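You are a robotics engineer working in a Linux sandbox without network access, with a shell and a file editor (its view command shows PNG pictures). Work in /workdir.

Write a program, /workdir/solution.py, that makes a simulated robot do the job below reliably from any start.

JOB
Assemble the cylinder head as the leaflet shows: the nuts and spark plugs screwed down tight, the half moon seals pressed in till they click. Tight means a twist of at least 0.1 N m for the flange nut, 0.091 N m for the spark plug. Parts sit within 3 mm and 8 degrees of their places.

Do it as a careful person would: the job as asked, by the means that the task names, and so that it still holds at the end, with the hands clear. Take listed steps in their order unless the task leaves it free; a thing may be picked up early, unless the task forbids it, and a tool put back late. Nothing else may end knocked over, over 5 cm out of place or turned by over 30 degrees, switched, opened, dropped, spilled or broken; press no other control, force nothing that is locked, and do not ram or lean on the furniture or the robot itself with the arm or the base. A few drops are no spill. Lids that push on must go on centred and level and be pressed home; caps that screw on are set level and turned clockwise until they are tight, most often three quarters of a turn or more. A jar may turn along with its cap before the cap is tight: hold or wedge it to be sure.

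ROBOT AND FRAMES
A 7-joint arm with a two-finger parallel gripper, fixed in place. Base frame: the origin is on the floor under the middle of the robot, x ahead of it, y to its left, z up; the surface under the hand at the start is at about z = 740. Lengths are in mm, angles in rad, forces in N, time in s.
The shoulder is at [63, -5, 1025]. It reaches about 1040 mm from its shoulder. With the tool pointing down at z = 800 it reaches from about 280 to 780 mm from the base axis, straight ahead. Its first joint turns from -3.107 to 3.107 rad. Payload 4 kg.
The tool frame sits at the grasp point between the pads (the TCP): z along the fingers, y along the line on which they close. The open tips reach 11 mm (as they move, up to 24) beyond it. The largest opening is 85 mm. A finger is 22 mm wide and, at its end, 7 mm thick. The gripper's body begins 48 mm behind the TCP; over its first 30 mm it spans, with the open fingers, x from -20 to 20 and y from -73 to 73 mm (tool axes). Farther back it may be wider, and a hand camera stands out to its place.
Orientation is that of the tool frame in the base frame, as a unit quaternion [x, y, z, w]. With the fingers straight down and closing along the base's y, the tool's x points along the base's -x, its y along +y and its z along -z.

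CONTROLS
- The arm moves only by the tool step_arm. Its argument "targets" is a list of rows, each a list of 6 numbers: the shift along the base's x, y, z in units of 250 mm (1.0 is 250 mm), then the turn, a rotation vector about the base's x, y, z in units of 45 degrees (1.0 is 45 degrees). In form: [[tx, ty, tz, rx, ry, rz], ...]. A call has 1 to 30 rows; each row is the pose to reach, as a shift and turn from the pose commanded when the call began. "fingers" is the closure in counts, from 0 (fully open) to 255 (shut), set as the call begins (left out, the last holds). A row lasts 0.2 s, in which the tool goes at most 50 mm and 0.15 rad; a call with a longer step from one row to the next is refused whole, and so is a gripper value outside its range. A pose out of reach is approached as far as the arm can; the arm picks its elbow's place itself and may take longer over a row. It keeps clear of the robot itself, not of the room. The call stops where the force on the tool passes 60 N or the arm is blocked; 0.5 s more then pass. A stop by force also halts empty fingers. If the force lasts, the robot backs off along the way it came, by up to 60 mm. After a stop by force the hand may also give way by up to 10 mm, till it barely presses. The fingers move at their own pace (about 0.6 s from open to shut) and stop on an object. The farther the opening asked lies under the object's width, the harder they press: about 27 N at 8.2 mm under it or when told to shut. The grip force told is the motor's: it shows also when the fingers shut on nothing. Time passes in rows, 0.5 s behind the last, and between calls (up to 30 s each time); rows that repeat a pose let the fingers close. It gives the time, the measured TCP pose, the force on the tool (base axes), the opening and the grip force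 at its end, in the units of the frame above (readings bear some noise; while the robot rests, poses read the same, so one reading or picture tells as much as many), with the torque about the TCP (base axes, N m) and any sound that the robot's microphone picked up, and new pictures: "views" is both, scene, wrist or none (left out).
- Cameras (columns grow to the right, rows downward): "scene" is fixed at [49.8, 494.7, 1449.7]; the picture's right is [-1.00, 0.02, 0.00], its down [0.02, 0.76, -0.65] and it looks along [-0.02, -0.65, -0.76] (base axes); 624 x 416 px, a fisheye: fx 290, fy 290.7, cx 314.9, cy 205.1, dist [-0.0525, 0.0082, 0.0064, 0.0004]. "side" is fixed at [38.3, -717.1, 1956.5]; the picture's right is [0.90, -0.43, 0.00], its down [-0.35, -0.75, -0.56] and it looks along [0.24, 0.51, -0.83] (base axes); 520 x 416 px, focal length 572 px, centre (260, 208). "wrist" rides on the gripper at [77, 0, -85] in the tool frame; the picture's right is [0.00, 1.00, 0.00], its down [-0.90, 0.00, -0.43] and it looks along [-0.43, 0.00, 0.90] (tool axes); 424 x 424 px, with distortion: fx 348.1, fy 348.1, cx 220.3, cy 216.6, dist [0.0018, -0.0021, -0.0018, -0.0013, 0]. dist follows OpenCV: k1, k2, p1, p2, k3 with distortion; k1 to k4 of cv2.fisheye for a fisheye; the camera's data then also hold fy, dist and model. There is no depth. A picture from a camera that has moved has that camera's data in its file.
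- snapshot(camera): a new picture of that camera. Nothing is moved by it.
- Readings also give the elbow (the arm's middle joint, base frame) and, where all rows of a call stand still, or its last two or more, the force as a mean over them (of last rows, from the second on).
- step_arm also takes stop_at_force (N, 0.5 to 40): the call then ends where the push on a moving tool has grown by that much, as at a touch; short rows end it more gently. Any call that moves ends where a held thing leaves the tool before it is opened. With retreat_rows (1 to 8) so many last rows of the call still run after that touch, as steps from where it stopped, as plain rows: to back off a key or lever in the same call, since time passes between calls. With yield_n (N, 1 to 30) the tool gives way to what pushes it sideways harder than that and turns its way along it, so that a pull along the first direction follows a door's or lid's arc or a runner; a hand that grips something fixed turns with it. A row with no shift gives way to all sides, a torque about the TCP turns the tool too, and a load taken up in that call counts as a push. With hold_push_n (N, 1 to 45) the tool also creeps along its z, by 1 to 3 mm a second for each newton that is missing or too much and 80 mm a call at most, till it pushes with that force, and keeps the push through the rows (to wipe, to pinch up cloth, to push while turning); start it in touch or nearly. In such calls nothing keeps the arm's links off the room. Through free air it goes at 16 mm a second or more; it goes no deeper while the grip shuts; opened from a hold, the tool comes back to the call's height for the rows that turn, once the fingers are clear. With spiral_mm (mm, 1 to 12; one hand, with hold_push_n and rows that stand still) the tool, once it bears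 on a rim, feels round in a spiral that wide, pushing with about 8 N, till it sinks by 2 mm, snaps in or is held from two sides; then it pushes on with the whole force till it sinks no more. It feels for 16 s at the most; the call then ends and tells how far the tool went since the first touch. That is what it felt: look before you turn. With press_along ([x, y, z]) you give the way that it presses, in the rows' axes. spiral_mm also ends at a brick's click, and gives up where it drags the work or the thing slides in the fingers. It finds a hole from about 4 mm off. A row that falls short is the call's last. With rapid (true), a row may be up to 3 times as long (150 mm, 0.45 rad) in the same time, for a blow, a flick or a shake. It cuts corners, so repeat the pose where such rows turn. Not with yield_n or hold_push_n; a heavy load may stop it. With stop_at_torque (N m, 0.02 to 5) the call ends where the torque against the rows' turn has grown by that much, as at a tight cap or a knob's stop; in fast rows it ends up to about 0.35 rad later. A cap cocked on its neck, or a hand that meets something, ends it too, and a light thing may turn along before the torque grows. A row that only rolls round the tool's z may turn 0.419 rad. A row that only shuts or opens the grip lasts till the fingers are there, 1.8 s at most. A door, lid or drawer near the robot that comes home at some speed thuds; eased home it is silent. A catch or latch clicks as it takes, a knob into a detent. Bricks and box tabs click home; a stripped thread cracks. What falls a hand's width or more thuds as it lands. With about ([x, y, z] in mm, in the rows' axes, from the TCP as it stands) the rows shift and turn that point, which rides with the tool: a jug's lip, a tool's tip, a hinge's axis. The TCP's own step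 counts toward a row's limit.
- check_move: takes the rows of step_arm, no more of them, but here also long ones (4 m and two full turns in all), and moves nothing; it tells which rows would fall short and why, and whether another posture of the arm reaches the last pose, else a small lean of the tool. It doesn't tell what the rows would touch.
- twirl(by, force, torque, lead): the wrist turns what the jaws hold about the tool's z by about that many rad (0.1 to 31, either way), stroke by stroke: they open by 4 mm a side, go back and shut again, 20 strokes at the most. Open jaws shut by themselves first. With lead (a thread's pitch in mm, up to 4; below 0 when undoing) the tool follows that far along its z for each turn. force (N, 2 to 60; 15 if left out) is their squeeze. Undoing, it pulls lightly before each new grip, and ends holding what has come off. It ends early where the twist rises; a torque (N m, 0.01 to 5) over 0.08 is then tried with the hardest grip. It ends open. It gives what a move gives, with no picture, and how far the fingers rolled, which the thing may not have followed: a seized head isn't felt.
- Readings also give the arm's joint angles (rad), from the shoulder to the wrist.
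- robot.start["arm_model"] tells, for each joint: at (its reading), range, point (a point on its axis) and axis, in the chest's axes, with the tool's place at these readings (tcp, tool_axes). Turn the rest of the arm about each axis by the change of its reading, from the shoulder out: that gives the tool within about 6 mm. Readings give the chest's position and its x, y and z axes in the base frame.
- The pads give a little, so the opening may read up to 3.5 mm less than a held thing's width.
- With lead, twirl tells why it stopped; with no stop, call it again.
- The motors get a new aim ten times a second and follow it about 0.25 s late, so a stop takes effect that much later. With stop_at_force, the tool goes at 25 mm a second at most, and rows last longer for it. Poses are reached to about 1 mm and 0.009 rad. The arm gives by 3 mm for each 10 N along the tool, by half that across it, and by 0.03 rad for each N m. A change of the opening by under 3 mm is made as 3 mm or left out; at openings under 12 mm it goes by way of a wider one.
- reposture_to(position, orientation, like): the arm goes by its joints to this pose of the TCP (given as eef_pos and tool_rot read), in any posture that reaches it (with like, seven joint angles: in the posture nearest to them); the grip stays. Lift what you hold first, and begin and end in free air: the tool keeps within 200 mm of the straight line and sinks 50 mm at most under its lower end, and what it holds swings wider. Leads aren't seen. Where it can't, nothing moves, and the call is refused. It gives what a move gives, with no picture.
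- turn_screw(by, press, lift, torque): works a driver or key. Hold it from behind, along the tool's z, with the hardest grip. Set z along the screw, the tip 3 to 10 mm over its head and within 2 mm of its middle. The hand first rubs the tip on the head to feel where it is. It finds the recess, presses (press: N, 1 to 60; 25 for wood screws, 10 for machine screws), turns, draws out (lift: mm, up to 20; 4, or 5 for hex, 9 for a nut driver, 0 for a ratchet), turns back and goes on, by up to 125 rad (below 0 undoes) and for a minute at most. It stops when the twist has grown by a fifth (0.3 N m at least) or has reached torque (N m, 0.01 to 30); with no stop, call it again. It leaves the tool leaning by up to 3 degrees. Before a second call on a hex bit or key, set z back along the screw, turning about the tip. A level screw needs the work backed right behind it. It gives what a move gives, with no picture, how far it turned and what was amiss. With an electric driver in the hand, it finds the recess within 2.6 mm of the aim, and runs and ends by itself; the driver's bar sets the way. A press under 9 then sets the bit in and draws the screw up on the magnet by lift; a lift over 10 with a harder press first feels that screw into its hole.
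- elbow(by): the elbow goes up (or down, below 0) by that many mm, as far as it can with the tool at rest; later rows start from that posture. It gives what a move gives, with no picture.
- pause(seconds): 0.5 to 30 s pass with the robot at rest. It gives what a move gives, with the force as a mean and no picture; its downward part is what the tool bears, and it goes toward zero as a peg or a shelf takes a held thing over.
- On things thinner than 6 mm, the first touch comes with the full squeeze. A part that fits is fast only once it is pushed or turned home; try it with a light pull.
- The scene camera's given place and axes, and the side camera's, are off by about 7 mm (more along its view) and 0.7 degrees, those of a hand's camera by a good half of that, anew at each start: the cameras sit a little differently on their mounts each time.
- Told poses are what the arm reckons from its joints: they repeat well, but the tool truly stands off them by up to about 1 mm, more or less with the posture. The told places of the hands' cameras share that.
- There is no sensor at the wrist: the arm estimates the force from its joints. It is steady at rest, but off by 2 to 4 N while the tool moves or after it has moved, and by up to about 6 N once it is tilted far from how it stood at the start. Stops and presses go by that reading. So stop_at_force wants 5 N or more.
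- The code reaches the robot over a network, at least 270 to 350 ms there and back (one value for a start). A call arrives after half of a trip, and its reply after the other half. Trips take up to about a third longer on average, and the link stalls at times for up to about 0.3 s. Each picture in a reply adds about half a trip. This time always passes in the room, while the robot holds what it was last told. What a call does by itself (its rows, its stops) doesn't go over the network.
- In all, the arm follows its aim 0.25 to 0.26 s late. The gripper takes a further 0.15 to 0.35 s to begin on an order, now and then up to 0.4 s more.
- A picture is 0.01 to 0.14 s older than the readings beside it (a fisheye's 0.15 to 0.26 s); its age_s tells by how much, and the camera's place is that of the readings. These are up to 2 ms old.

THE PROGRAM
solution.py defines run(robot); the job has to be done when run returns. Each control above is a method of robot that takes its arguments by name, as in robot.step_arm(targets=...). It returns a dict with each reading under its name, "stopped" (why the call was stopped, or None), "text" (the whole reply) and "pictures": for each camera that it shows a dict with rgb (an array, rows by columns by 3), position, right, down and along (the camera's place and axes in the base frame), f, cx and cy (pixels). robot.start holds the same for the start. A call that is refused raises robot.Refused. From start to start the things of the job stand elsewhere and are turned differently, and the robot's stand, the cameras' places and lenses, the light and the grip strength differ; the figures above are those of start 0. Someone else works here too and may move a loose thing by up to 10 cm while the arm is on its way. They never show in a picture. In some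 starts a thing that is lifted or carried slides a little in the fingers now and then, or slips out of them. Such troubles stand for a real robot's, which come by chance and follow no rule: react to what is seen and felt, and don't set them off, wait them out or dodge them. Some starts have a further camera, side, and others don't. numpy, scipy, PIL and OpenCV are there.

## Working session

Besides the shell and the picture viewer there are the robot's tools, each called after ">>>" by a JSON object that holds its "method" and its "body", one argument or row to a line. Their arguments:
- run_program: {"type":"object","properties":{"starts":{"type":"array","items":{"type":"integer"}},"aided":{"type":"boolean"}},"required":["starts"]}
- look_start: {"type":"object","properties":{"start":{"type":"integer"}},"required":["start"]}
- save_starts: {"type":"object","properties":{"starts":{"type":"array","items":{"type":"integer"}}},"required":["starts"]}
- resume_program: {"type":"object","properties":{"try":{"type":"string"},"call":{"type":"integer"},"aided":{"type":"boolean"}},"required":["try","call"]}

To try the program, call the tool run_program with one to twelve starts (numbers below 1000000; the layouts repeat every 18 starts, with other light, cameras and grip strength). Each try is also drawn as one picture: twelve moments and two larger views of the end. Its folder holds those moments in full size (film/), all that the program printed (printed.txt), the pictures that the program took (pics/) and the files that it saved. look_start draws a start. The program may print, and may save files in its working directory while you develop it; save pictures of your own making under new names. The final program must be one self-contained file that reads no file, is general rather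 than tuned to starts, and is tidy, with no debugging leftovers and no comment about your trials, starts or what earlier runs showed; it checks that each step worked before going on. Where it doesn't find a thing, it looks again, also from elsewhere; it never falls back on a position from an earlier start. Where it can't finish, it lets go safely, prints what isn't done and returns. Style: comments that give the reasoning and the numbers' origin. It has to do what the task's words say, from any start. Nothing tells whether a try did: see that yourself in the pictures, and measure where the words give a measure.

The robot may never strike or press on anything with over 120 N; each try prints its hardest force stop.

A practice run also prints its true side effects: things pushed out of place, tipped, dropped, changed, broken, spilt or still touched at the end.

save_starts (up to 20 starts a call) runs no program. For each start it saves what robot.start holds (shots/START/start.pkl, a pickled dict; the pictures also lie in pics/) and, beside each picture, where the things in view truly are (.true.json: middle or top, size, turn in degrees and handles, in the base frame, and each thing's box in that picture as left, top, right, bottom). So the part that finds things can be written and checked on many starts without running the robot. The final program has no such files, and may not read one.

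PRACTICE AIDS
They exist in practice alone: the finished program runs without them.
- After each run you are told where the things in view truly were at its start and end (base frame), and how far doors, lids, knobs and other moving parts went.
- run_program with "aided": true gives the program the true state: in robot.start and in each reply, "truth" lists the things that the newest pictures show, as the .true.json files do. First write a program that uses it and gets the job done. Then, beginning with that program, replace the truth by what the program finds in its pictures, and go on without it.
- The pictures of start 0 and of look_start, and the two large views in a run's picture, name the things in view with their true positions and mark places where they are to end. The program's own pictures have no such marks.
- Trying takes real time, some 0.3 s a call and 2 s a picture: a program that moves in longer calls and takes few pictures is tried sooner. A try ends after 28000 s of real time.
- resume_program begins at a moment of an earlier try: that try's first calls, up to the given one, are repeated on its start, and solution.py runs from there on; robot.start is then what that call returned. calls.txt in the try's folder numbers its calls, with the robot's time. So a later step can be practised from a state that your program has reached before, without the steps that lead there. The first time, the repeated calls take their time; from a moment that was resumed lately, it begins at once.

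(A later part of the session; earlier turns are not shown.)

```bash
cd /workdir && sed -n 1260,1600p solution.py
```

```text
# jaws: the ways to pinch the part, each an axis, the width along it and a point between the pads; the first is
#       the one for fitting, with the finger tips at the height tips
# turns: how many turns about its z leave the part the same
# entry: how far above its seat the part first meets the head
Handling = collections.namedtuple("Handling", "jaws tips turns entry")
HANDLING = {
    TAPPET: Handling([(Y, 28, Z * 0), (Z, 24, Z * 0)], 3, 24, 12),
    CAMSHAFT: Handling([(X, 6, Z * 20)], 12, 2, 28),
    CAP: Handling([(Y, 68, Z * 0), (X, 18, Z * 2), (Z, 18, Y * 21)], -6, 2, STUD_TOP - RIM),
    NUT: Handling([(Y, 13, Z * 1), (Z, 11, Z * 0)], -2, 6, 8.5),
    SEAL: Handling([(X, 15, Z * 1), (Y, 34.8, Z * 8.2), (Z, 17.4, Z * 0)], -2, 2, 18),
    PLUG: Handling([(Y, 10.6, Z * 10), (Y, 17.5, Z * -10), (Z, 69, Z * 0)], -2, 12, 12.8),
}
HOLDERS = {board: Body(board.body.pieces[1:]) for board in BOARDS}

# T is the tool's pose for the grip, g the part's pose in the tool frame once it is held; the jaws stand at
# opening before and after; cost ranks the grips.
Grip = collections.namedtuple("Grip", "T g width opening cost")


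def variants(shape):
    n = HANDLING[shape].turns
    return [turn(Z * 2 * np.pi * k / n) for k in range(n)]


def tool_at(tips, y, z, width):
    return pose(tips - z * tip_reach(width), np.column_stack([np.cross(y, z), y, z]))


def grips_at(part, T, width, cost, wider=0):
    """The grip with 5 mm of play on each side, and with 3 for tight places; none if the arm can't get there."""
    cost += strain(T)
    wider = max(wider, 3 * (part.shape is NUT))     # for its flange
    g = inv(T) @ part.T
    if part.shape is TAPPET and g[2, 2] > 0:        # either end will do for its top
        g = g @ turn(X * np.pi)
    return [Grip(T, g, width, width + wider + play, cost + extra)
            for play, extra in ((10, 0), (6, 0.8)) if cost < np.inf]


def fitting_grips(part):
    """The grips along the part's own axis. The camshaft's gear can be taken anywhere round its rim."""
    handling = HANDLING[part.shape]
    axis, width, _ = handling.jaws[0]
    upright = tool_at(Z * handling.tips, axis, -Z, width)
    leans = rad(range(-180, 180, 15)) if part.shape is CAMSHAFT else [0]
    poses = [(part.T @ S @ turn(axis * lean) @ upright, lean) for S in variants(part.shape) for lean in leans]
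    return [grip for T, lean in poses if T[2, 2] < -0.6 for grip in grips_at(part, T, width, 3 * abs(lean))]


def leaning_grips(part, askew=np.zeros(3)):
    """Grips on a part as it lies, with the hand leaning about the jaws' axis. A leaning pad reaches down only
    with one corner, so the part is also tried off the pad's middle. With askew (a rotation vector) the hand is
    turned by that much, and the jaws turn the part after it as they shut."""
    shape, grips = part.shape, []
    floor = shape.body.lowest(part.T) + (2.7 if shape is NUT else 2)        # a nut's flange is 2 mm thick
    shallowest = -0.8 if shape is NUT and abs(part.T[2, 2]) > 0.9 else 0.5  # at a pinch, its top 4 mm will do
    # A plug that is held level by its ceramic swings down and slips out; its weight is in the hex.
    jaws = HANDLING[shape].jaws[int(shape is PLUG and abs(part.T[2, 2]) < 0.8):]
    for (axis, width, point), S in itertools.product(jaws, variants(shape)[::1 + (shape is TAPPET)]):
        p = apply(part.T @ S, point)
        turned = Thing(shape, pose(p) @ turn(askew) @ pose(-p) @ part.T)
        y = (turned.T @ S)[:3, :3] @ axis
        if abs(y[2]) > (0.55 if HANDLING[shape].turns < 12 else 0.27):
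            continue
        sides = SIDES if axis is Z else [1]         # the variants reverse the other axes
        if axis is Z and S[0, 0] < 1:
            continue
        for side, lean, shift in itertools.product(sides, rad(range(-56, 57, 8)), (-7, -4, 0, 4, 7)):
            z = rot(y * lean) @ unit(y * y[2] - Z)
            x = np.cross(y, z)
            corner = p[2] + shift * x[2] - 11 * abs(x[2]) - (width / 2 + 10) * abs(y[2])
            deepest = min(7, (corner - floor) / -z[2])
            for depth in np.arange(deepest, shallowest, -3.5):
                cost = (4 / (np.clip(depth, 0, 11 - abs(shift)) + 1) + max(0, -depth)
                        + lean ** 2 + 2 * abs(y[2]) + (axis is Z))
                grips += grips_at(turned, tool_at(p + shift * x + depth * z, side * y, z, width), width, cost,
                                  min(22, 2 * shape.body.radius - width) * norm(askew))
    return grips


def crude_grips(part):
    """Upright grips across a part from any side; the jaws turn it as they shut."""
    P, width = apply(part.T, part.shape.body.points), min(jaws[1] for jaws in HANDLING[part.shape].jaws)
    grips = []
    for y, depth, shift in itertools.product(ring(Z * 0, 1, 36), (8, 4), (-3, 0, 3)):
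        span = np.ptp(P @ y)
        if span < STROKE - 12:
            T = tool_at(part.at - Z * depth + np.cross(y, Z) * shift, y, -Z, width)
            grips += grips_at(part, T, width, 6 / depth + abs(shift) / 6, span - width)
    return grips


def clearance(things, T, width, held=None):
    """The least gap between the hand at T and the bench or the things. held is a Thing in the tool frame."""
    riders = [(fingers(min(85, round(width))), T, 0), (PALM, T, 2)]      # the palm's model is coarse
    if held:
        riders.append((held.shape.body, T @ held.T, 0))
    centres = np.array([thing.at for thing in things]).reshape(-1, 3)
    radii = np.array([thing.shape.body.radius for thing in things])
    least = FAR
    for body, A, spare in riders:
        least, back = min(least, body.lowest(A) - TABLE - spare), inv(A)
        for i in np.flatnonzero(body.gap(apply(back, centres)) - radii - spare < least):
            other, B = things[i].shape.body, back @ things[i].T
            gap = other.gap(apply(inv(B), body.points)).min()
            if gap < FAR + 20:
                least = min(least, gap - spare, body.gap(apply(B, other.points)).min() - spare)
    return least


def cheapest(options, surcharge):
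    """The (cost, option) that is cheapest with its surcharge, which is slow to work out and never below 0."""
    best = np.inf, None
    for cost, option in sorted(options, key=lambda o: o[0]):
        if cost >= best[0]:
            break
        best = min(best, (cost + surcharge(option), option), key=lambda o: o[0])
    return best


def looking(mount, target, distance, yaw, pitch):
    """The tool pose that has the target in the middle of the hand camera's picture."""
    R = heading(yaw, pitch)
    return pose(target - R @ (mount.T[:3, 3] + distance * mount.T[:3, 2]), R)


def azimuth(p):
    return np.arctan2(p[1] - SHOULDER[1], p[0] - SHOULDER[0])


class Planner:
    """Chooses views, grips and ways that the arm can reach and that touch nothing known."""

    def __init__(self, scene, mount):
        self.scene, self.mount = scene, mount
        self.shunned = []           # places that turned out to be no good for putting a part down

    def route(self, arm, T, width, held):
        """Up, across and down, as low as is clear. Nothing overhangs, so only the way across is checked. Longer
        ways pass over the head's height wherever it is, since someone may have moved it."""
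        things = self.scene.things()
        hanging = max(25, apply(held.T, held.shape.body.points)[:, 2].max()) if held else 25
        heights = [TABLE + STUD_TOP + hanging + extra for extra in (25, 60, 110, 170, 240)]
        if norm(T[:3, 3] - arm.T[:3, 3]) < 120:
            heights[:0] = [0, max(T[2, 3], arm.T[2, 3]) + 20]
        for over in heights:
            legs = arm.legs(T, over, 30 if held else 44)
            margin = min(18, clearance(things, T, width, held) - 1) if over == 0 else 18
            for across in (self.detours(legs[1]) if held and held.shape is not CAMSHAFT else []) + [legs[1]]:
                if all(clearance(things, P, width, held) > margin for P in across):
                    # The arm cuts a corner unless the pose there is repeated.
                    return [P for leg in (legs[0], across, legs[2]) for P in leg + leg[-1:]]
        raise Trouble("there is no free way")

    def detours(self, path):
        """Up to three safer ways to carry a part than this path, by one or two points 40 mm off the cam box.
        Little that falls into that box can be got out again, and nothing that falls off the bench."""
        def risk(points):
            p = apply(inv(H), points)
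            danger = np.maximum(np.min([175 - abs(p[:, 0]), 72 - abs(p[:, 1])], 0) / 20,
                                1 - self.scene.plan.inside(points) / 120).clip(0, 1)
            return norm(np.diff(points, axis=0), axis=1) @ (1 + 10 * danger[1:])

        H, given = self.scene.head.T, np.array([P[:3, 3] for P in path])
        x, y, z = apply(inv(H), given[-1])
        stops = apply(H, np.vstack([box((-195, x, 195), (-95, 95), [z]), box((-195, 195), [y], [z])]))
        ways = [np.array([given[0], *via, given[-1]]) for n in (1, 2) for via in itertools.permutations(stops, n)]
        found = []
        for way in sorted(ways, key=lambda way: risk(resampled(way, 10)))[:3]:
            if risk(resampled(way, 10)) < 0.85 * risk(resampled(given, 10)):
                points = resampled(way, min(30, norm(np.diff(way, axis=0), axis=1).sum() / len(path)))
                turns = Slerp(np.linspace(0, 1, len(path)), Rotation.from_matrix([P[:3, :3] for P in path]))
                found.append([pose(*P) for P in zip(points, turns(np.linspace(0, 1, len(points))).as_matrix())])
        return [way for way in found if all(strain(P) < np.inf for P in way)]

    def vantages(self, target, distance, width, held=None, but=(), turn_by=0.0):
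        """Two tool poses from which the camera sees the target, if it can with 40 degrees between the views."""
        things = self.scene.things()
        blockers = solids(self.scene.things(but))
        P = target + box(*[(-8, 8)] * 2, [6])
        options = []
        for more, yaw, pitch in itertools.product((0, 50, 110), turn_by + rad(range(0, 360, 30)),
                                                  rad([12, 0, -15, -35, -50])):
            T = looking(self.mount, target, distance + more, yaw, pitch)
            if strain(T) < np.inf:
                options.append((strain(T) + more / 60 + 0.5 * abs(pitch), T))

        def hindrance(T):
            eye = (T @ self.mount.T)[:3, 3]
            if clearance(things, T, width, held) < 20:
                return np.inf
            return 5 * np.any([body.hides(apply(inv(B), P), apply(inv(B), eye), 1) for body, B in blockers], 0).mean()

        _, first = cheapest(options, hindrance)
        if first is None:
            raise Trouble("there is nowhere to look from")
        sight = first[:3, :3] @ self.mount.T[:3, 2]
        _, second = cheapest([(cost + 6 * max(0, 0.7 - angle(T[:3, :3] @ self.mount.T[:3, 2], sight)), T)
                              for cost, T in options], hindrance)
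        return [first, second]

    def effort(self, T, grip, but=()):
        """The cost of working the jaws at T and of the way there along the fingers; inf if that won't go."""
        things = self.scene.things(but)
        cost = max(strain(T), strain(backed(T, HOVER)), strain(shifted(T, Z * 25)))
        if cost == np.inf or any(clearance(things, T, width) < SNUG for width in (grip.opening, grip.width)):
            return np.inf
        room = min(clearance(things, backed(T, d), grip.opening) for d in (3.5, 15, 30, HOVER))
        return cost + 0.4 * max(0, 6 - room) if room > SNUG else np.inf

    def placing(self, shape, seat, grip):
        """The cost of the best way to set a part on its seat with this grip, and the seat turned that way.
        A loose thing that seems to bar every way may not be there; the way down is felt."""
        def effort(turned):
            T = self.scene.head.T @ turned @ inv(grip.g)
            cost = self.effort(T, grip)
            return cost if cost < np.inf else 10 + self.effort(T, grip, self.scene.loose)

        return cheapest([(0, seat @ S) for S in variants(shape)], effort)

    def direct(self, part, seat, usable):
        """The grip with which a part can go straight to its seat, or None. A nut has to be truly in line with the
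        hand, which is sure only if it stood level."""
        if part.shape is NUT and angle(part.T[:3, 2], Z) > 0.05:
            return None

        def surcharge(grip):
            cost = self.effort(grip.T, grip, [part])
            # Grips along the part's axis are all alike at the seat.
            return cost + self.placing(part.shape, seat, grip)[0] if cost < np.inf and grip.g[2, 2] > -0.99 else cost

        return cheapest([(grip.cost, grip) for grip in fitting_grips(part) if usable(grip)], surcharge)[1]

    def restaging(self, part, usable):
        """The grip for bringing a part to a better place, and more upright if it isn't; None if there is none.
        Square grips are tried first, then ever more askew ones. A nut can be taken at any turn about its axis."""
        def rounds():
            if part.shape is CAMSHAFT:
                yield fitting_grips(part)
                return
            spin = part.T[:3, 2] if part.shape is NUT else Z
            twists = [spin * a for a in rad([-20, -10, 10, 20] + [-30, 30] * (part.shape is NUT))]
            tilts = [rad(12) * side + Z * twist for side in ring(Z * 0, 1, 6) for twist in rad([-15, 0, 15])]
            for turns in ([Z * 0], twists, tilts):
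                yield [grip for askew in turns for grip in leaning_grips(part, askew)]
            yield crude_grips(part)

        for grips in rounds():
            _, grip = cheapest([(grip.cost + self.laying(part.shape, grip)[0], grip) for grip in grips if usable(grip)],
                               lambda grip: self.effort(grip.T, grip, [part]))
            if grip:
                return grip
        return None

    def dragging(self, part):
        """For a part that is too hemmed in for the jaws: the tool pose that has the shut finger tips on its top,
        and the shortest shift that takes it to where it can be gripped. None if there is no such."""
        others = self.scene.things([part])
        top = np.array([*part.at[:2], apply(part.T, part.shape.body.points)[:, 2].max()])
        for shift in np.vstack([ring(Z * 0, r, 12) for r in (12, 24, 36)]):
            halfway, moved = (Thing(part.shape, shifted(part.T, k * shift + Z)) for k in (0.5, 1))
            if max(overlap(halfway, others), overlap(moved, others)) < 1:
                poses = [tool_at(top + 3 * unit(shift), y, -Z, 0) for y in ring(Z * 0, 1, 12)]
                _, T = cheapest([(strain(T), T) for T in poses], lambda T: 0 if min(
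                    clearance(others, P, 0) for P in (T, shifted(T, shift), backed(T, 20))) > SNUG else np.inf)
                if T is not None and any(self.effort(grip.T, grip, [part]) < np.inf for grip in crude_grips(moved)):
                    return T, shift
        return None

    @staticmethod
    def laying(shape, grip):
        """The best lean for letting go of a part on a flat top: (cost, lean, the TCP's height over the top)."""
        leans = rad(np.arange(-60.0, 41, 2))
        ups = -np.column_stack([np.sin(leans), 0 * leans, np.cos(leans)])       # the vertical, in tool axes
        height = np.max([spare - (points @ ups.T).min(0) for points, spare in (
            (apply(grip.g, shape.body.points), 0), (fingers(round(grip.width)).points, 2.5), (PALM.points, 8))], 0)
        tilt = np.arccos(np.clip(ups @ grip.g[:3, 2], -1, 1))
        if shape is PLUG:       # on its 12 mm thread it stands only if it is let go upright
            tilt[tilt > 0.15] = np.pi / 2
        costs = 5 * tilt + 0.15 * (height + ups @ grip.g[:3, 3]) + leans ** 2
        i = costs.argmin()
        return costs[i], leans[i], height[i]

    def free_spots(self, start):
        """Flat, bare places in easy reach, well away from the bench's edge and from all things: (cost, point).
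        The way from start should be short, and not lead over the open head."""
        scene, plan = self.scene, self.scene.plan
        cells, bare = plan.cells[::6, ::6].reshape(-1, 2), plan.bare[::6, ::6].ravel()
        P = np.c_[cells, np.full(len(cells), TABLE + 12)]
        room = np.min([HOLDERS.get(thing.shape, thing.shape.body).gap(apply(inv(thing.T), P))
                       for thing in scene.things()], 0)
        r, inside, away = norm(cells - SHOULDER[:2], axis=1), plan.inside(cells), norm(P - scene.head.at, axis=1)
        costs = (np.maximum(0, abs(r - 470) - 70) / 60 + np.maximum(0, 110 - inside) / 25
                 + np.maximum(0, 70 - room) / 15 + 2 * (1 - bare) + (away / 300) ** 2)
        spots = []
        for i in np.flatnonzero((room > 35) & (inside > 50) & (bare > 0.55) & (r > 300) & (r < 640) & (away < 520)):
            heights = scene.supports(P[i], 38)
            if len(heights) == 1:
                way = np.linspace((*start[:2], P[i, 2]), P[i], 20)
                crossing = np.mean(HEAD.body.gap(apply(inv(scene.head.T), way)) < 10)
                costs[i] += norm(way[-1] - way[0]) * (1 + 5 * crossing) / 500
                costs[i] += 8 * sum(norm(cells[i] - p[:2]) < 60 for p in self.shunned)
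                spots.append((costs[i], np.array([*cells[i], heights[0]])))
        return sorted(spots, key=lambda spot: spot[0])[:25]

    def putting_down(self, shape, grip, start):
        """The tool pose in which to let go of a held part, such that it can be taken again. If it won't come to
        stand upright, it is turned so that the hand can right it next by leaning sideways, where the arm has most
        play, and towards free room."""
        _, lean, height = self.laying(shape, grip)
        things, held, options = self.scene.things(), Thing(shape, grip.g), []
        lying = heading(0, lean)[2] @ grip.g[:3, 2] < 0.8
        for (cost, spot), yaw in itertools.product(self.free_spots(start), rad(range(0, 360, 30))):
            R = heading(yaw + azimuth(spot), lean)
            T = pose(spot + Z * height - (R @ grip.g[:3, 3]) * [1, 1, 0], R)
            options.append((cost + strain(T) + 3 * lying * abs(R @ grip.g[:3, 2] @ rot(Z * azimuth(spot))[:, 0]), T))

        def surcharge(T):
            if clearance(things, shifted(T, Z * 6), grip.width, held) < 4:
                return np.inf
            part = T @ grip.g
            if lying:
                top = np.arctan2(part[1, 2], part[0, 2])
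                again = 3 * (clearance(things, pose(part[:3, 3] + Z * 40, heading(top, rad(-50))), STROKE) < 5)
            else:
                grips = fitting_grips(Thing(shape, part if shape is CAMSHAFT else levelled(part, part[2, 3])))
                again = min(6, cheapest([(g.cost, g) for g in grips], lambda g: self.effort(g.T, g))[0])
            return self.effort(T, grip) + again

        return cheapest(options, surcharge)[1]


# ---------------------------------------------------------------- the job

# The leaflet's steps: each part and its seat in the head's frame.
STEPS = ([(TAPPET, pose((*p, FLOOR))) for p in BORES] + [(CAMSHAFT, pose(Z * RIM))]
         + [(CAP, pose((*p, RIM + 9))) for p in TOWERS] + [(NUT, pose((*p, RIM + 23.5))) for p in STUDS]
         + [(SEAL, pose((*p, RIM - 8.7))) for p in NOTCHES] + [(PLUG, pose((*p, BOSS_TOP + 21.5))) for p in BOSSES])
TIGHT = {NUT: 0.1, PLUG: 0.091}     # N m, from the task
LEAD = 1.25                         # the pitch of both threads
```

```bash
cd /workdir && sed -n 1600,1870p solution.py
```

```text
LEAD = 1.25                         # the pitch of both threads
TRIES = 12                          # for each part
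HIGH = TABLE + 320                  # the hand clears all that stands on the bench; the leaflet is 266 mm tall


def squeeze(grip):
    """The opening to ask for: 8.2 mm under a part's width gives the full force."""
    return max(0, grip.width - 12)


class Job:
    def __init__(self, robot):
        self.robot, self.arm = robot, Arm(robot)
        self.mount = Mount(self.arm.T, robot.start["pictures"]["wrist"])
        self.mishaps = Trouble, robot.Refused, ValueError       # the last from a picture with nothing in it to fit
        self.scene = self.planner = None
        self.before = None                  # the head's pose and its portraits, to tell later what is new on it
        self.held = self.grip = None        # the part in the jaws (in the tool frame) and how it was gripped
        self.as_seen = None                 # where the camera last saw that part, in the tool frame
        self.lost = None                    # a part that has gone astray, where it last was
        self.fallen = set()                 # the kinds of part of which one has fallen over the head
        self.failed = []                    # tool poses in which a grip went wrong
        self.searches = 0                   # how many of the wide searches have been made for the present part

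    # ------------------------------------------------------------ moving and looking

    def drive(self, path, **options):
        """Follows a path. Only a move that is meant to end at a touch may stop early."""
        done = self.arm.follow(path, **options)
        self.check_hold()
        if not done and "stop_at_force" not in options:
            raise Trouble(f"the arm stopped: {self.arm.stopped or 'out of reach'}")

    def check_hold(self):
        """Empty jaws go on shutting to the width they were asked for."""
        if self.held and (self.arm.width < squeeze(self.grip) + 1.5 or "left the tool" in self.arm.stopped):
            self.lost, self.held = Thing(self.held.shape, self.arm.T @ self.held.T), None
            raise Trouble(f"the {self.lost.shape.name} slipped out of the jaws")

    def slide(self, T, step=25.0, **options):
        self.drive(line_path(self.arm.T, T, step), **options)

    def feel(self, start, end, force, step=4.0):
        """Goes slowly along the line from start to end, till something pushes back with the force."""
        self.drive(line_path(start, end, step), stop_at_force=force)

    def go(self, T, opening=None, **options):
        """Goes to T by a free way, setting the jaws on the way."""
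        if opening is not None:
            options["fingers"] = counts(opening)
        self.unwind()
        self.drive(self.planner.route(self.arm, T, max(self.arm.width, opening or 0), self.held), **options)

    def unwind(self, anyway=False):
        """The arm places its elbow itself, and with the upper arm upright the first and third joints can wind up
        against each other. Well before one meets its end, the arm takes its usual posture again, high up."""
        bearing = to_polar(self.arm.T)[0]
        if anyway or max(abs(self.arm.joints[2]), abs(self.arm.joints[0] - bearing)) > 1.45:
            self.arm.rise(HIGH + 50)
            T = from_polar([np.clip(bearing, -1, 1), 500, HIGH + 50, 0, 0, 0])
            if self.arm.T[2, 3] > HIGH - 20:
                self.arm.note(self.robot.reposture_to(position=T[:3, 3].tolist(), like=posture(T).tolist(),
                                                      orientation=Rotation.from_matrix(T[:3, :3]).as_quat().tolist()))
            self.check_hold()

    def jaws(self, width, **options):
        self.arm.stand(1, fingers=counts(width), **options)

    def picture(self):
        """The picture that came with the last move."""
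        return View(self.arm.reply["pictures"]["wrist"], self.arm.T, self.arm.width, self.mount)

    def look(self, target, distance, but=(), turn_by=0.0):
        """Two pictures of a point from different sides."""
        opening = None if self.held else STROKE
        poses = self.planner.vantages(target, distance, opening or self.arm.width, self.held, but, turn_by)
        views = []
        for T in sorted(poses, key=lambda T: norm(rotvec(inv(self.arm.T) @ T))):
            self.go(T, opening, views="wrist")
            views.append(self.picture())
        return views

    def look_from_above(self, T, over=HIGH):
        """A picture from T, or from as near to it as the arm gets, by a way so high that no map is needed."""
        options = {} if self.held else {"fingers": 0}
        self.unwind()
        path = [P for leg in self.arm.legs(T, over, 44) for P in leg]
        if not self.arm.follow(path, rest=1, views="wrist", **options):
            self.check_hold()
            self.arm.follow([self.arm.T], views="wrist")
        self.check_hold()
        return self.picture()

    def sweep(self, azimuths, radius, distance, pitch):
        """Pictures of a ring of the bench round the robot, beginning at the nearer end."""
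        if radius < 450:        # further round, the folded arm would meet the cameras' mast
            azimuths = azimuths - max(0, azimuths.max() - np.pi / 2) - min(0, azimuths.min() + np.pi / 2)
        azimuths = sorted(azimuths, reverse=bool(azimuth(self.arm.T[:3, 3]) > azimuths.mean()))
        targets = [np.array([*SHOULDER[:2], TABLE]) + radius * rot(Z * a)[:, 0] for a in azimuths]
        return [self.look_from_above(looking(self.mount, p, distance, azimuth(p) + np.pi, pitch)) for p in targets]

    def portray(self, head):
        """Four pictures of the head from different places and sides."""
        bearing = azimuth(head[:3, 3])
        left = np.sign(head[:3, 0] @ rot(Z * bearing)[:, 1])
        poses = [looking(self.mount, apply(head, (x * left, -20, 85)), 290, bearing + rad(180 + yaw), rad(pitch))
                 for x, yaw, pitch in ((60, 100, 0), (70, 0, -18), (-70, 0, 8), (-60, -100, 0))]
        return [self.look_from_above(T, 0) for T in poses]

    def survey(self):
        """Maps the bench from a near ring of pictures and a far ring round the head. The head's portraits also
        tell how the camera truly sits on the hand."""
        self.unwind(anyway=True)
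        views = self.sweep(rad([90, 54, 18, -18, -54, -90]), 370, 450, rad(-10))
        self.mount.learn_wood(views)
        fit = find_head(Plan(views))
        if not fit or fit.match < 0.45:     # a wrong place reaches 0.37
            views += self.sweep(rad([-70, -42, -14, 14, 42, 70]), 600, 440, rad(-20))
            fit = find_head(Plan(views))
        if not fit:
            raise Trouble("the cylinder head is not in sight")
        views += self.sweep(azimuth(fit.T[:3, 3]) + rad([-56, -28, 0, 28, 56]), 670, 440, rad(-24))
        portraits = self.portray(fit.T)
        head = calibrate(fit.T, portraits)
        self.scene = Scene(Plan(views), Thing(HEAD, head))
        if not self.scene.find_leaflet():
            views += self.sweep(azimuth(head[:3, 3]) + rad([-36, -12, 12, 36]), 760, 500, rad(-15))
            self.scene = Scene(Plan(views), Thing(HEAD, head))
            self.scene.find_leaflet()
        self.planner = Planner(self.scene, self.mount)
        self.scene.take_stock(views + portraits)
        self.before = head, portraits

    def seek_head(self, head):
        """Finds the head again after it has been moved, by up to 100 mm."""
        p = head[:3, 3] + Z * 60
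        views = [self.look_from_above(looking(self.mount, p, 420, azimuth(p) + yaw, rad(-10)))
                 for yaw in rad([130, 230])]
        fit = locate(HEAD, views, [levelled(head, TABLE)], 130, 0.8, 4)
        if not fit or fit.match < 0.35:
            raise Trouble("the cylinder head is lost")
        return fit.T

    def fit_head(self, views, hidden):
        """The head in these pictures, which the fitted parts and the hidden solids partly cover. The search
        reaches past the spacing of its parallel edges, in case it has been pushed a little."""
        T, blockers = levelled(self.scene.head.T, TABLE), solids(self.scene.assembly()[1:]) + hidden
        fit = Fit(HEAD, T, views, STANDING, (6, 4, 2, 2), blockers)
        pushed = locate(HEAD, views, [T], 16, 0.06, 2, blockers=blockers)
        return pushed if pushed and pushed.match > fit.match + 0.03 else fit

    def measure_head(self, shape, seat, tried=0):
        """Two pictures of a seat, from other sides each time it is tried. They bring the head's pose up to date."""
        head = self.scene.head
        for attempt in range(tried, tried + 3):
            views = self.look(apply(head.T, seat[:3, 3] + Z * 15), 240, turn_by=rad(10 * attempt))
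            fit = self.fit_head(views, [(shape.body, head.T @ seat)])
            if fit.match > 0.4:
                head.T = fit.T
                return views
            head.T = self.seek_head(head.T)
        raise Trouble("the cylinder head could not be measured")

    # ------------------------------------------------------------ finding a part

    def find(self, shape):
        """A part of this shape, measured from close by. The credible ones on the map come first, then what the
        wide searches turn up, and last the doubtful ones."""
        scene = self.scene
        if self.lost:
            lost, self.lost, self.searches = self.lost, None, 0
            if not self.search_near(lost) and scene.head_gap(lost.at) < 150:
                self.search_head(lost.shape)
        for _ in range(25):
            part = scene.likeliest(shape)
            if self.searches < 2 and (part is None or scene.credit(part, shape) < CREDIBLE):
                self.searches += 1
                if not self.search_bench(shape):
                    self.search_head(shape)
                continue
            if part is None:
                break
            known = list(scene.loose)
            found = self.look_closely(part)
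            if found and found.shape is shape:
                return found
            # Someone may have moved it, unless these pictures have shown where to.
            if not found and (part.checked or part.merit > CLEAR) and not scene.stray(part) and (
                    sum(t.shape is part.shape for t in scene.loose) < sum(t.shape is part.shape for t in known)):
                self.search_near(part)
        raise Stuck(f"no {shape.name} is to be found")

    def search_near(self, lost):
        """Looks round the last place of a part that has been moved or has fallen. True if it turns up."""
        self.scene.losses.append(lost.at)
        return self.scene.seek(lost.shape, self.look(np.array([*lost.at[:2], TABLE + 10]), 340, turn_by=rad(15)))

    def search_head(self, shape):
        """Takes the head's portraits again and looks closely where something new lies on it or beside it."""
        views = self.portray(self.scene.head.T)
        self.scene.seek(shape, views)
        for mark in self.scene.changes(shape, *self.before, views):
            if self.look_closely(mark):
                break

    def look_closely(self, part):
        return self.scene.review(self.look(part.at, 170 + part.shape.body.radius, [part]), part)

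    def search_bench(self, shape):
        """Looks over the whole bench again, each time from other places. True if a part of that shape turns up."""
        side = (-1) ** self.searches
        bearing = azimuth(self.scene.head.at) + rad(6 * side)
        return self.scene.seek(shape, self.sweep(bearing + rad([-64, -32, 0, 32, 64]), 360, 400, rad(8 * side - 12))
                               + self.sweep(bearing + rad([-52, -26, 0, 26, 52]), 620, 400, rad(-10 * side - 25)))

    # ------------------------------------------------------------ getting a part

    def fetch(self, shape, seat):
        """Ends with a part in the jaws, held so that it can go on its seat. A part that is out of easy reach,
        hemmed in or lying wrong is first put down elsewhere, upright, in up to three steps."""
        def usable(grip):
            return not any(norm(grip.T[:3, 3] - T[:3, 3]) < 8 and norm(rotvec(inv(T) @ grip.T)) < 0.3
                           for T in self.failed)

        for _ in range(4):
            part = self.find(shape)
            grip = self.planner.direct(part, seat, usable)
            if grip:
                return self.pick(part, grip)
            if part.T[2, 2] > 0.99:     # it stands upright, so its place is at fault
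                self.planner.shunned.append(part.at)
            grip = self.planner.restaging(part, usable)
            if grip:
                self.pick(part, grip, square=False)
                self.put_down()
            else:
                self.failed = []
                self.drag(part)
        raise Trouble(f"a {shape.name} won't stand upright")

    def drag(self, part):
        """Slides a hemmed-in part into the open; the finger tips hold better on it than it does on the metal."""
        way = self.planner.dragging(part)
        if not way:
            self.scene.refuted.append(part.at)      # the others first
            raise Trouble(f"a {part.shape.name} lies where the hand can't get at it")
        T, shift = way
        self.go(backed(T, HOVER), 0)
        self.feel(backed(T, HOVER), backed(T, -5), 6)
        start = self.arm.T          # the push takes a second to build up
        self.drive([start] * 6 + line_path(start, shifted(start, shift), 3), hold_push_n=8)
        self.slide(backed(self.arm.T, HOVER), 15)
        part.T = shifted(part.T, shift)

    def reach_for(self, part, grip):
        """Brings the open jaws round a part, after a last look that it is still there."""
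        shape, T = part.shape, grip.T
        self.go(backed(T, HOVER), grip.opening, views="wrist")
        view = self.picture()
        blockers = in_the_way(solids(self.scene.things([part])), [view], part.at, shape.body.radius)
        check = Fit(shape, part.T, [view], [3, 3, 0.3, 0.01, 0.01, 0.1], (6, 4, 2, 2), blockers)
        if check.seen > 25 and (check.match < 0.22 or norm(check.T[:3, 3] - part.at) > 3):
            raise Trouble(f"the {shape.name} is no longer where it was")
        self.feel(backed(T, HOVER), T, 8, 5)
        if norm(self.arm.T[:3, 3] - T[:3, 3]) > 2.5:
            self.failed.append(T)
            raise Trouble(f"the fingers met something on the way to the {shape.name}")

    def pick(self, part, grip, square=True):
        """Takes a part and lifts it. If it has to lie square in the jaws, they must stop at its width: the pads
        give by up to 3.5 mm, and a nut may be caught by its flange or its corners."""
```

```bash
cd /workdir && sed -n 1870,2121p solution.py
```

```text
        give by up to 3.5 mm, and a nut may be caught by its flange or its corners."""
        shape = part.shape
        self.reach_for(part, grip)
        self.jaws(squeeze(grip), views="wrist")
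        excess = self.arm.width - grip.width
        if self.arm.width < squeeze(grip) + 1.5 or square and not -4.5 < excess < (4.5 if shape is NUT else 2):
            self.failed.append(grip.T)
            self.jaws(grip.opening)
            raise Trouble(f"the jaws did not shut on the {shape.name} as they should")
        # The jaws centre the part and square it up; across them it stays where the arm met it.
        short = apply(inv(self.arm.T), grip.T[:3, 3]) * [1, 0, 1]
        self.held, self.grip = Thing(shape, shifted(grip.g, short)), grip
        self.scene.loose = [thing for thing in self.scene.loose if thing is not part]
        self.as_seen = self.in_hand(self.held.T, [0]).T
        self.slide(shifted(self.arm.T, Z * 30), 10)

    def in_hand(self, g, drops):
        """Where the camera sees the held part in the tool frame; it is sought at g and so many mm lower."""
        view = self.picture()
        across = 0.25 if view.tool[2, 2] < -0.99 else 2         # a part slides the way its weight pulls
        fits = [Fit(self.held.shape, shifted(view.tool @ g, -Z * drop), [view], [across, 0.3, 4, 0.01, 0.03, 0.01],
                    (6, 4, 2, 2), axes=view.tool[:3, :3]) for drop in drops]
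        best = max(fits, key=lambda fit: fit.match + 0.03 * (fit is fits[0]))
        return Thing(self.held.shape, inv(view.tool) @ best.T, best.match)

    def allow_for_sliding(self):
        """Compares the held part with how it was last seen; that way the model's own errors drop out."""
        seen = self.in_hand(self.as_seen, [0, 3, 6])
        slide = (seen.at - self.as_seen[:3, 3]) * [1, 0, 1]
        if seen.merit > CLEAR and norm(slide) > 0.9:
            self.held.T, self.as_seen = shifted(self.held.T, slide), seen.T

    def put_down(self):
        """Lays the held part on a free spot."""
        for _ in range(3):
            T = self.planner.putting_down(self.held.shape, self.grip._replace(g=self.held.T), self.arm.T[:3, 3])
            if T is None:
                break
            self.go(shifted(T, Z * 25))
            self.feel(shifted(T, Z * 25), shifted(T, -Z * 20), 7)
            part = Thing(self.held.shape, self.arm.T @ self.held.T, 2)
            if self.arm.stopped and self.arm.T[2, 3] < T[2, 3] + 8:
                self.release()
                return self.scene.loose.append(part)
            self.planner.shunned.append(part.at)    # something lies there that was not seen, or the bench ends
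        raise Trouble(f"there is no room to put the {self.held.shape.name} down")

    def release(self):
        self.held = None
        self.jaws(self.grip.opening)
        self.slide(backed(self.arm.T, HOVER), 15)

    # ------------------------------------------------------------ fitting a part

    def carry_to(self, seat):
        """Brings the held part over its seat, clear of the studs, and checks there that the head has not been
        moved and whether the part has slid. Returns the tool pose that has the part on its seat."""
        shape, head = self.held.shape, self.scene.head
        for attempt in range(3):
            _, turned = self.planner.placing(shape, seat, self.grip)
            if turned is None:
                raise Trouble(f"the hand can't get to the {shape.name}'s place")
            rise = STUD_TOP + 20 - shape.body.lowest(seat)
            self.go(shifted(head.T @ turned @ inv(self.held.T), Z * rise), views="wrist")
            self.allow_for_sliding()
            view = self.picture()
            check = self.fit_head([view], [(shape.body, view.tool @ self.held.T)])
            # One picture places the seat to 2 mm or so.
            moved = norm(apply(check.T, seat[:3, 3]) - apply(head.T, seat[:3, 3]))
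            if check.match > 0.35 and moved < 2.5 + 2 * attempt:
                return head.T @ turned @ inv(self.held.T)
            self.measure_head(shape, seat)
        raise Trouble("the cylinder head could not be measured")

    def set_in(self, seat):
        """Lowers the held part on to its seat, or on to the start of its thread."""
        shape = self.held.shape
        entry = HANDLING[shape].entry
        # Heights over the seat: where the way down ends, and under which the part has gone in. The arm gives
        # by 2 mm under the force of a touch, so the way ends that much below where it is to stop.
        goal, caught = {NUT: (entry - 3, entry + 2.5), PLUG: (2, entry - 3), SEAL: (-3, 8),
                        CAMSHAFT: (-3, 4)}.get(shape, (-2.5, entry - 5))
        for _ in range(3):
            T = self.carry_to(seat)
            slid = max(0, (T @ self.grip.g)[2, 3] - (T @ self.held.T)[2, 3])
            start, end = shifted(T, Z * (entry + 8)), shifted(T, Z * (goal - slid))
            self.slide(start, 5, rest=1, stop_at_force=12)
            self.feel(start, end, 9 if shape is CAMSHAFT else 6, 3)
            # A nut sinks by only 2 mm where it is centred on its stud, too little to tell by its height.
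            if shape is NUT or shape in (TAPPET, CAP, PLUG) and self.arm.T[2, 3] > T[2, 3] + caught:
                self.arm.stand(3, hold_push_n=8, spiral_mm=3, press_along=[0, 0, -1])
                self.check_hold()
            if shape is SEAL and self.arm.T[2, 3] < T[2, 3] + entry - 4:
                self.feel(self.arm.T, end, 15, 2)       # wedged in, it stays when it is let go
            height = self.arm.T[2, 3] - T[2, 3]
            if shape is NUT and goal - slid - 2 < height < caught:      # the stud tells where it sits in the jaws
                self.held.T = shifted(self.held.T, Z * (height - entry))
                return
            if shape is not NUT and height < caught:
                return
            self.slide(shifted(self.arm.T, Z * (entry + 15 - min(height, 0))), 10)
            self.measure_head(shape, seat)
        raise Trouble(f"the {shape.name} won't go into its place")

    def screw_down(self, shape, seat, found):
        """Turns a nut or a plug till the twist rises; True if it did. found is its pose in the head's frame if it
        has been let go. The first try asks for half as much again as the task, for the doubt in the arm's
        reading; a later one for a quarter more, in case the pads slipped on the plug's ceramic."""
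        head = self.scene.head
        if self.held:
            g, self.held = self.held.T, None
        else:
            part = Thing(shape, head.T @ levelled(pose(seat[:3, 3], found[:3, :3]), found[2, 3]))
            _, self.grip = cheapest([(grip.cost, grip) for grip in fitting_grips(part)],
                                    lambda grip: self.planner.effort(grip.T, grip))
            if not self.grip:
                raise Trouble(f"the hand can't get at the {shape.name}")
            self.reach_for(part, self.grip)
            g = self.grip.g
        while True:
            # The hand follows the thread whether the part does or not, so it is let go 3 mm past the seat at most.
            left = (self.arm.T @ g)[2, 3] - (head.T @ seat)[2, 3] + 3
            self.arm.note(self.robot.twirl(by=float(np.clip(2 * np.pi * left / LEAD, 3, 31)), lead=LEAD,
                                           torque=TIGHT[shape] * (1.5 if found is None else 1.25)))
            sunk = left - ((self.arm.T @ g)[2, 3] - (head.T @ seat)[2, 3] + 3)
            if self.arm.stopped or left - sunk < 1 or sunk < 0.5:
                break
            if g[2, 3] > self.grip.g[2, 3] + 1:         # it had slid in the jaws; now that it is on, take it deeper
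                self.feel(self.arm.T, backed(self.arm.T, self.grip.g[2, 3] - g[2, 3]), 6, 2)
                g = self.grip.g
        # The jaws end 8 mm wider than what they held; that tells a nut from a bare stud.
        tight = "torque asked" in self.arm.stopped and self.arm.width > self.grip.width + 4
        if tight:       # a last nip, as far as the pads hold; the arm's reading of the twist may be 0.04 N m off
            self.arm.note(self.robot.twirl(by=0.5, lead=LEAD, torque=2 * TIGHT[shape]))
        self.slide(backed(self.arm.T, HOVER), 15)
        return tight

    def press_home(self, seat):
        """Presses a seal in with the shut fingers; True if it has clicked. A push fit takes up to 30 N, and the
        arm's reading of the force may be 4 N off."""
        if self.held:
            self.release()
        H = self.scene.head.T
        T = min((tool_at(apply(H @ seat, Z * 8.7), side * H[:3, 0], -Z, 0) for side in SIDES), key=strain)
        self.go(backed(T, 20), 0)
        self.feel(backed(T, 20), backed(T, -4), 7, 3)
        self.arm.stand(12, hold_push_n=36)
        self.slide(backed(T, HOVER), 15)
        return "snap" in self.arm.heard or "click" in self.arm.heard

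    def fasten(self, shape, seat, found):
        """Does what makes a part that is in its place fast there. True if the hand felt or heard it go home."""
        if shape is SEAL:
            return self.press_home(seat)
        if shape in TIGHT:
            return self.screw_down(shape, seat, found)
        if not self.held:       # it is stuck above its seat: take it out and set it in anew
            part = Thing(shape, self.scene.head.T @ found)
            grip = self.planner.direct(part, seat, lambda grip: True)
            if not grip:
                raise Trouble(f"the hand can't get at the {shape.name}")
            self.pick(part, grip)
            self.set_in(seat)
        bears = (self.arm.T @ self.held.T)[2, 3] < (self.scene.head.T @ seat)[2, 3] + 2
        self.release()
        return bears

    def install(self, shape, seat):
        """Fits one part and checks it. After a mishap it goes on from wherever the part turns out to be."""
        placed, firm, found, self.searches = False, 0, None, 0      # firm: how often in a row it felt home
        for attempt in range(TRIES):
            try:
                if self.lost and self.scene.head_gap(self.lost.at) < 20:
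                    self.fallen.add(self.lost.shape)
                if not placed and not self.held and shape in self.fallen:       # it may have dropped into this seat
                    found = self.scene.examine(self.measure_head(shape, seat, attempt), shape, seat)
                    placed = found is not None
                if not placed:
                    if not self.held:
                        self.fetch(shape, seat)
                    self.arm.heard = ""
                    self.set_in(seat)
                    placed, firm, found = True, 0, None
                if self.held or found is not None:
                    last, found = found, None
                    firm = firm + 1 if self.fasten(shape, seat, last) else 0
                found = self.scene.examine(self.measure_head(shape, seat, attempt), shape, seat)
                if found is None:
                    placed, self.lost = False, self.lost or Thing(shape, self.scene.head.T @ seat)
                    raise Trouble(f"the {shape.name} has left its place")
                self.lost = None
                # The pictures tell a height to about 3 mm, so the hand has the first say. A part that needs no
                # fastening may also have dropped into its seat as it was let go.
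                above = found[2, 3] - seat[2, 3]
                if above < 2 + 1.5 * firm if firm else above < 1 and shape in (TAPPET, CAMSHAFT, CAP):
                    return self.scene.fitted.append((shape, seat))
                print(f"The {shape.name} is not home yet.")
            except self.mishaps as trouble:
                print(f"Trying again: {trouble}.")
                self.recover()
        raise Stuck(f"the {shape.name} could not be fitted")

    def recover(self):
        """Draws the hand back, and lays down what it holds so that the next try begins afresh."""
        try:
            if self.held:
                self.slide(shifted(self.arm.T, Z * 30), 10)
                self.put_down()
            else:
                self.slide(backed(self.arm.T, 30), 15)
        except self.mishaps as trouble:
            print(f"Trying again: {trouble}.")

    def insist(self, action):
        """Does something that moves no part, up to five times."""
        for _ in range(5):
            try:
                return action()
            except self.mishaps as trouble:
                print(f"Trying again: {trouble}.")
                self.arm.rise(HIGH)
        raise Stuck("the bench can't be made out")

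    def assemble(self):
        self.insist(self.survey)
        for shape, seat in STEPS:
            if self.scene.fitted and self.scene.fitted[-1][0] is not shape:
                self.before = self.scene.head.T, self.insist(lambda: self.portray(self.scene.head.T))
            self.install(shape, seat)

    def withdraw(self):
        """Takes the hand up and clear. A part that is still held is lowered till it bears, and let go."""
        if self.held:
            down = shifted(self.arm.T, Z * (TABLE - self.arm.T[2, 3]))
            self.arm.follow(line_path(self.arm.T, down, 5), stop_at_force=7)
            self.jaws(self.grip.opening)
        self.arm.rise(HIGH)

    def left_to_do(self):
        done = len(self.scene.fitted) if self.scene else 0
        names = collections.Counter(shape.name for shape, _ in STEPS[done:])
        return ", ".join(f"{count} x {name}" for name, count in names.items())


def run(robot):
    job = Job(robot)
    try:
        job.assemble()
        print("The cylinder head is assembled.")
    except Exception as trouble:        # whatever the cause, the hand lets go safely
        print(f"Not finished: {trouble}. Still to fit: {job.left_to_do()}.")
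    job.withdraw()
```

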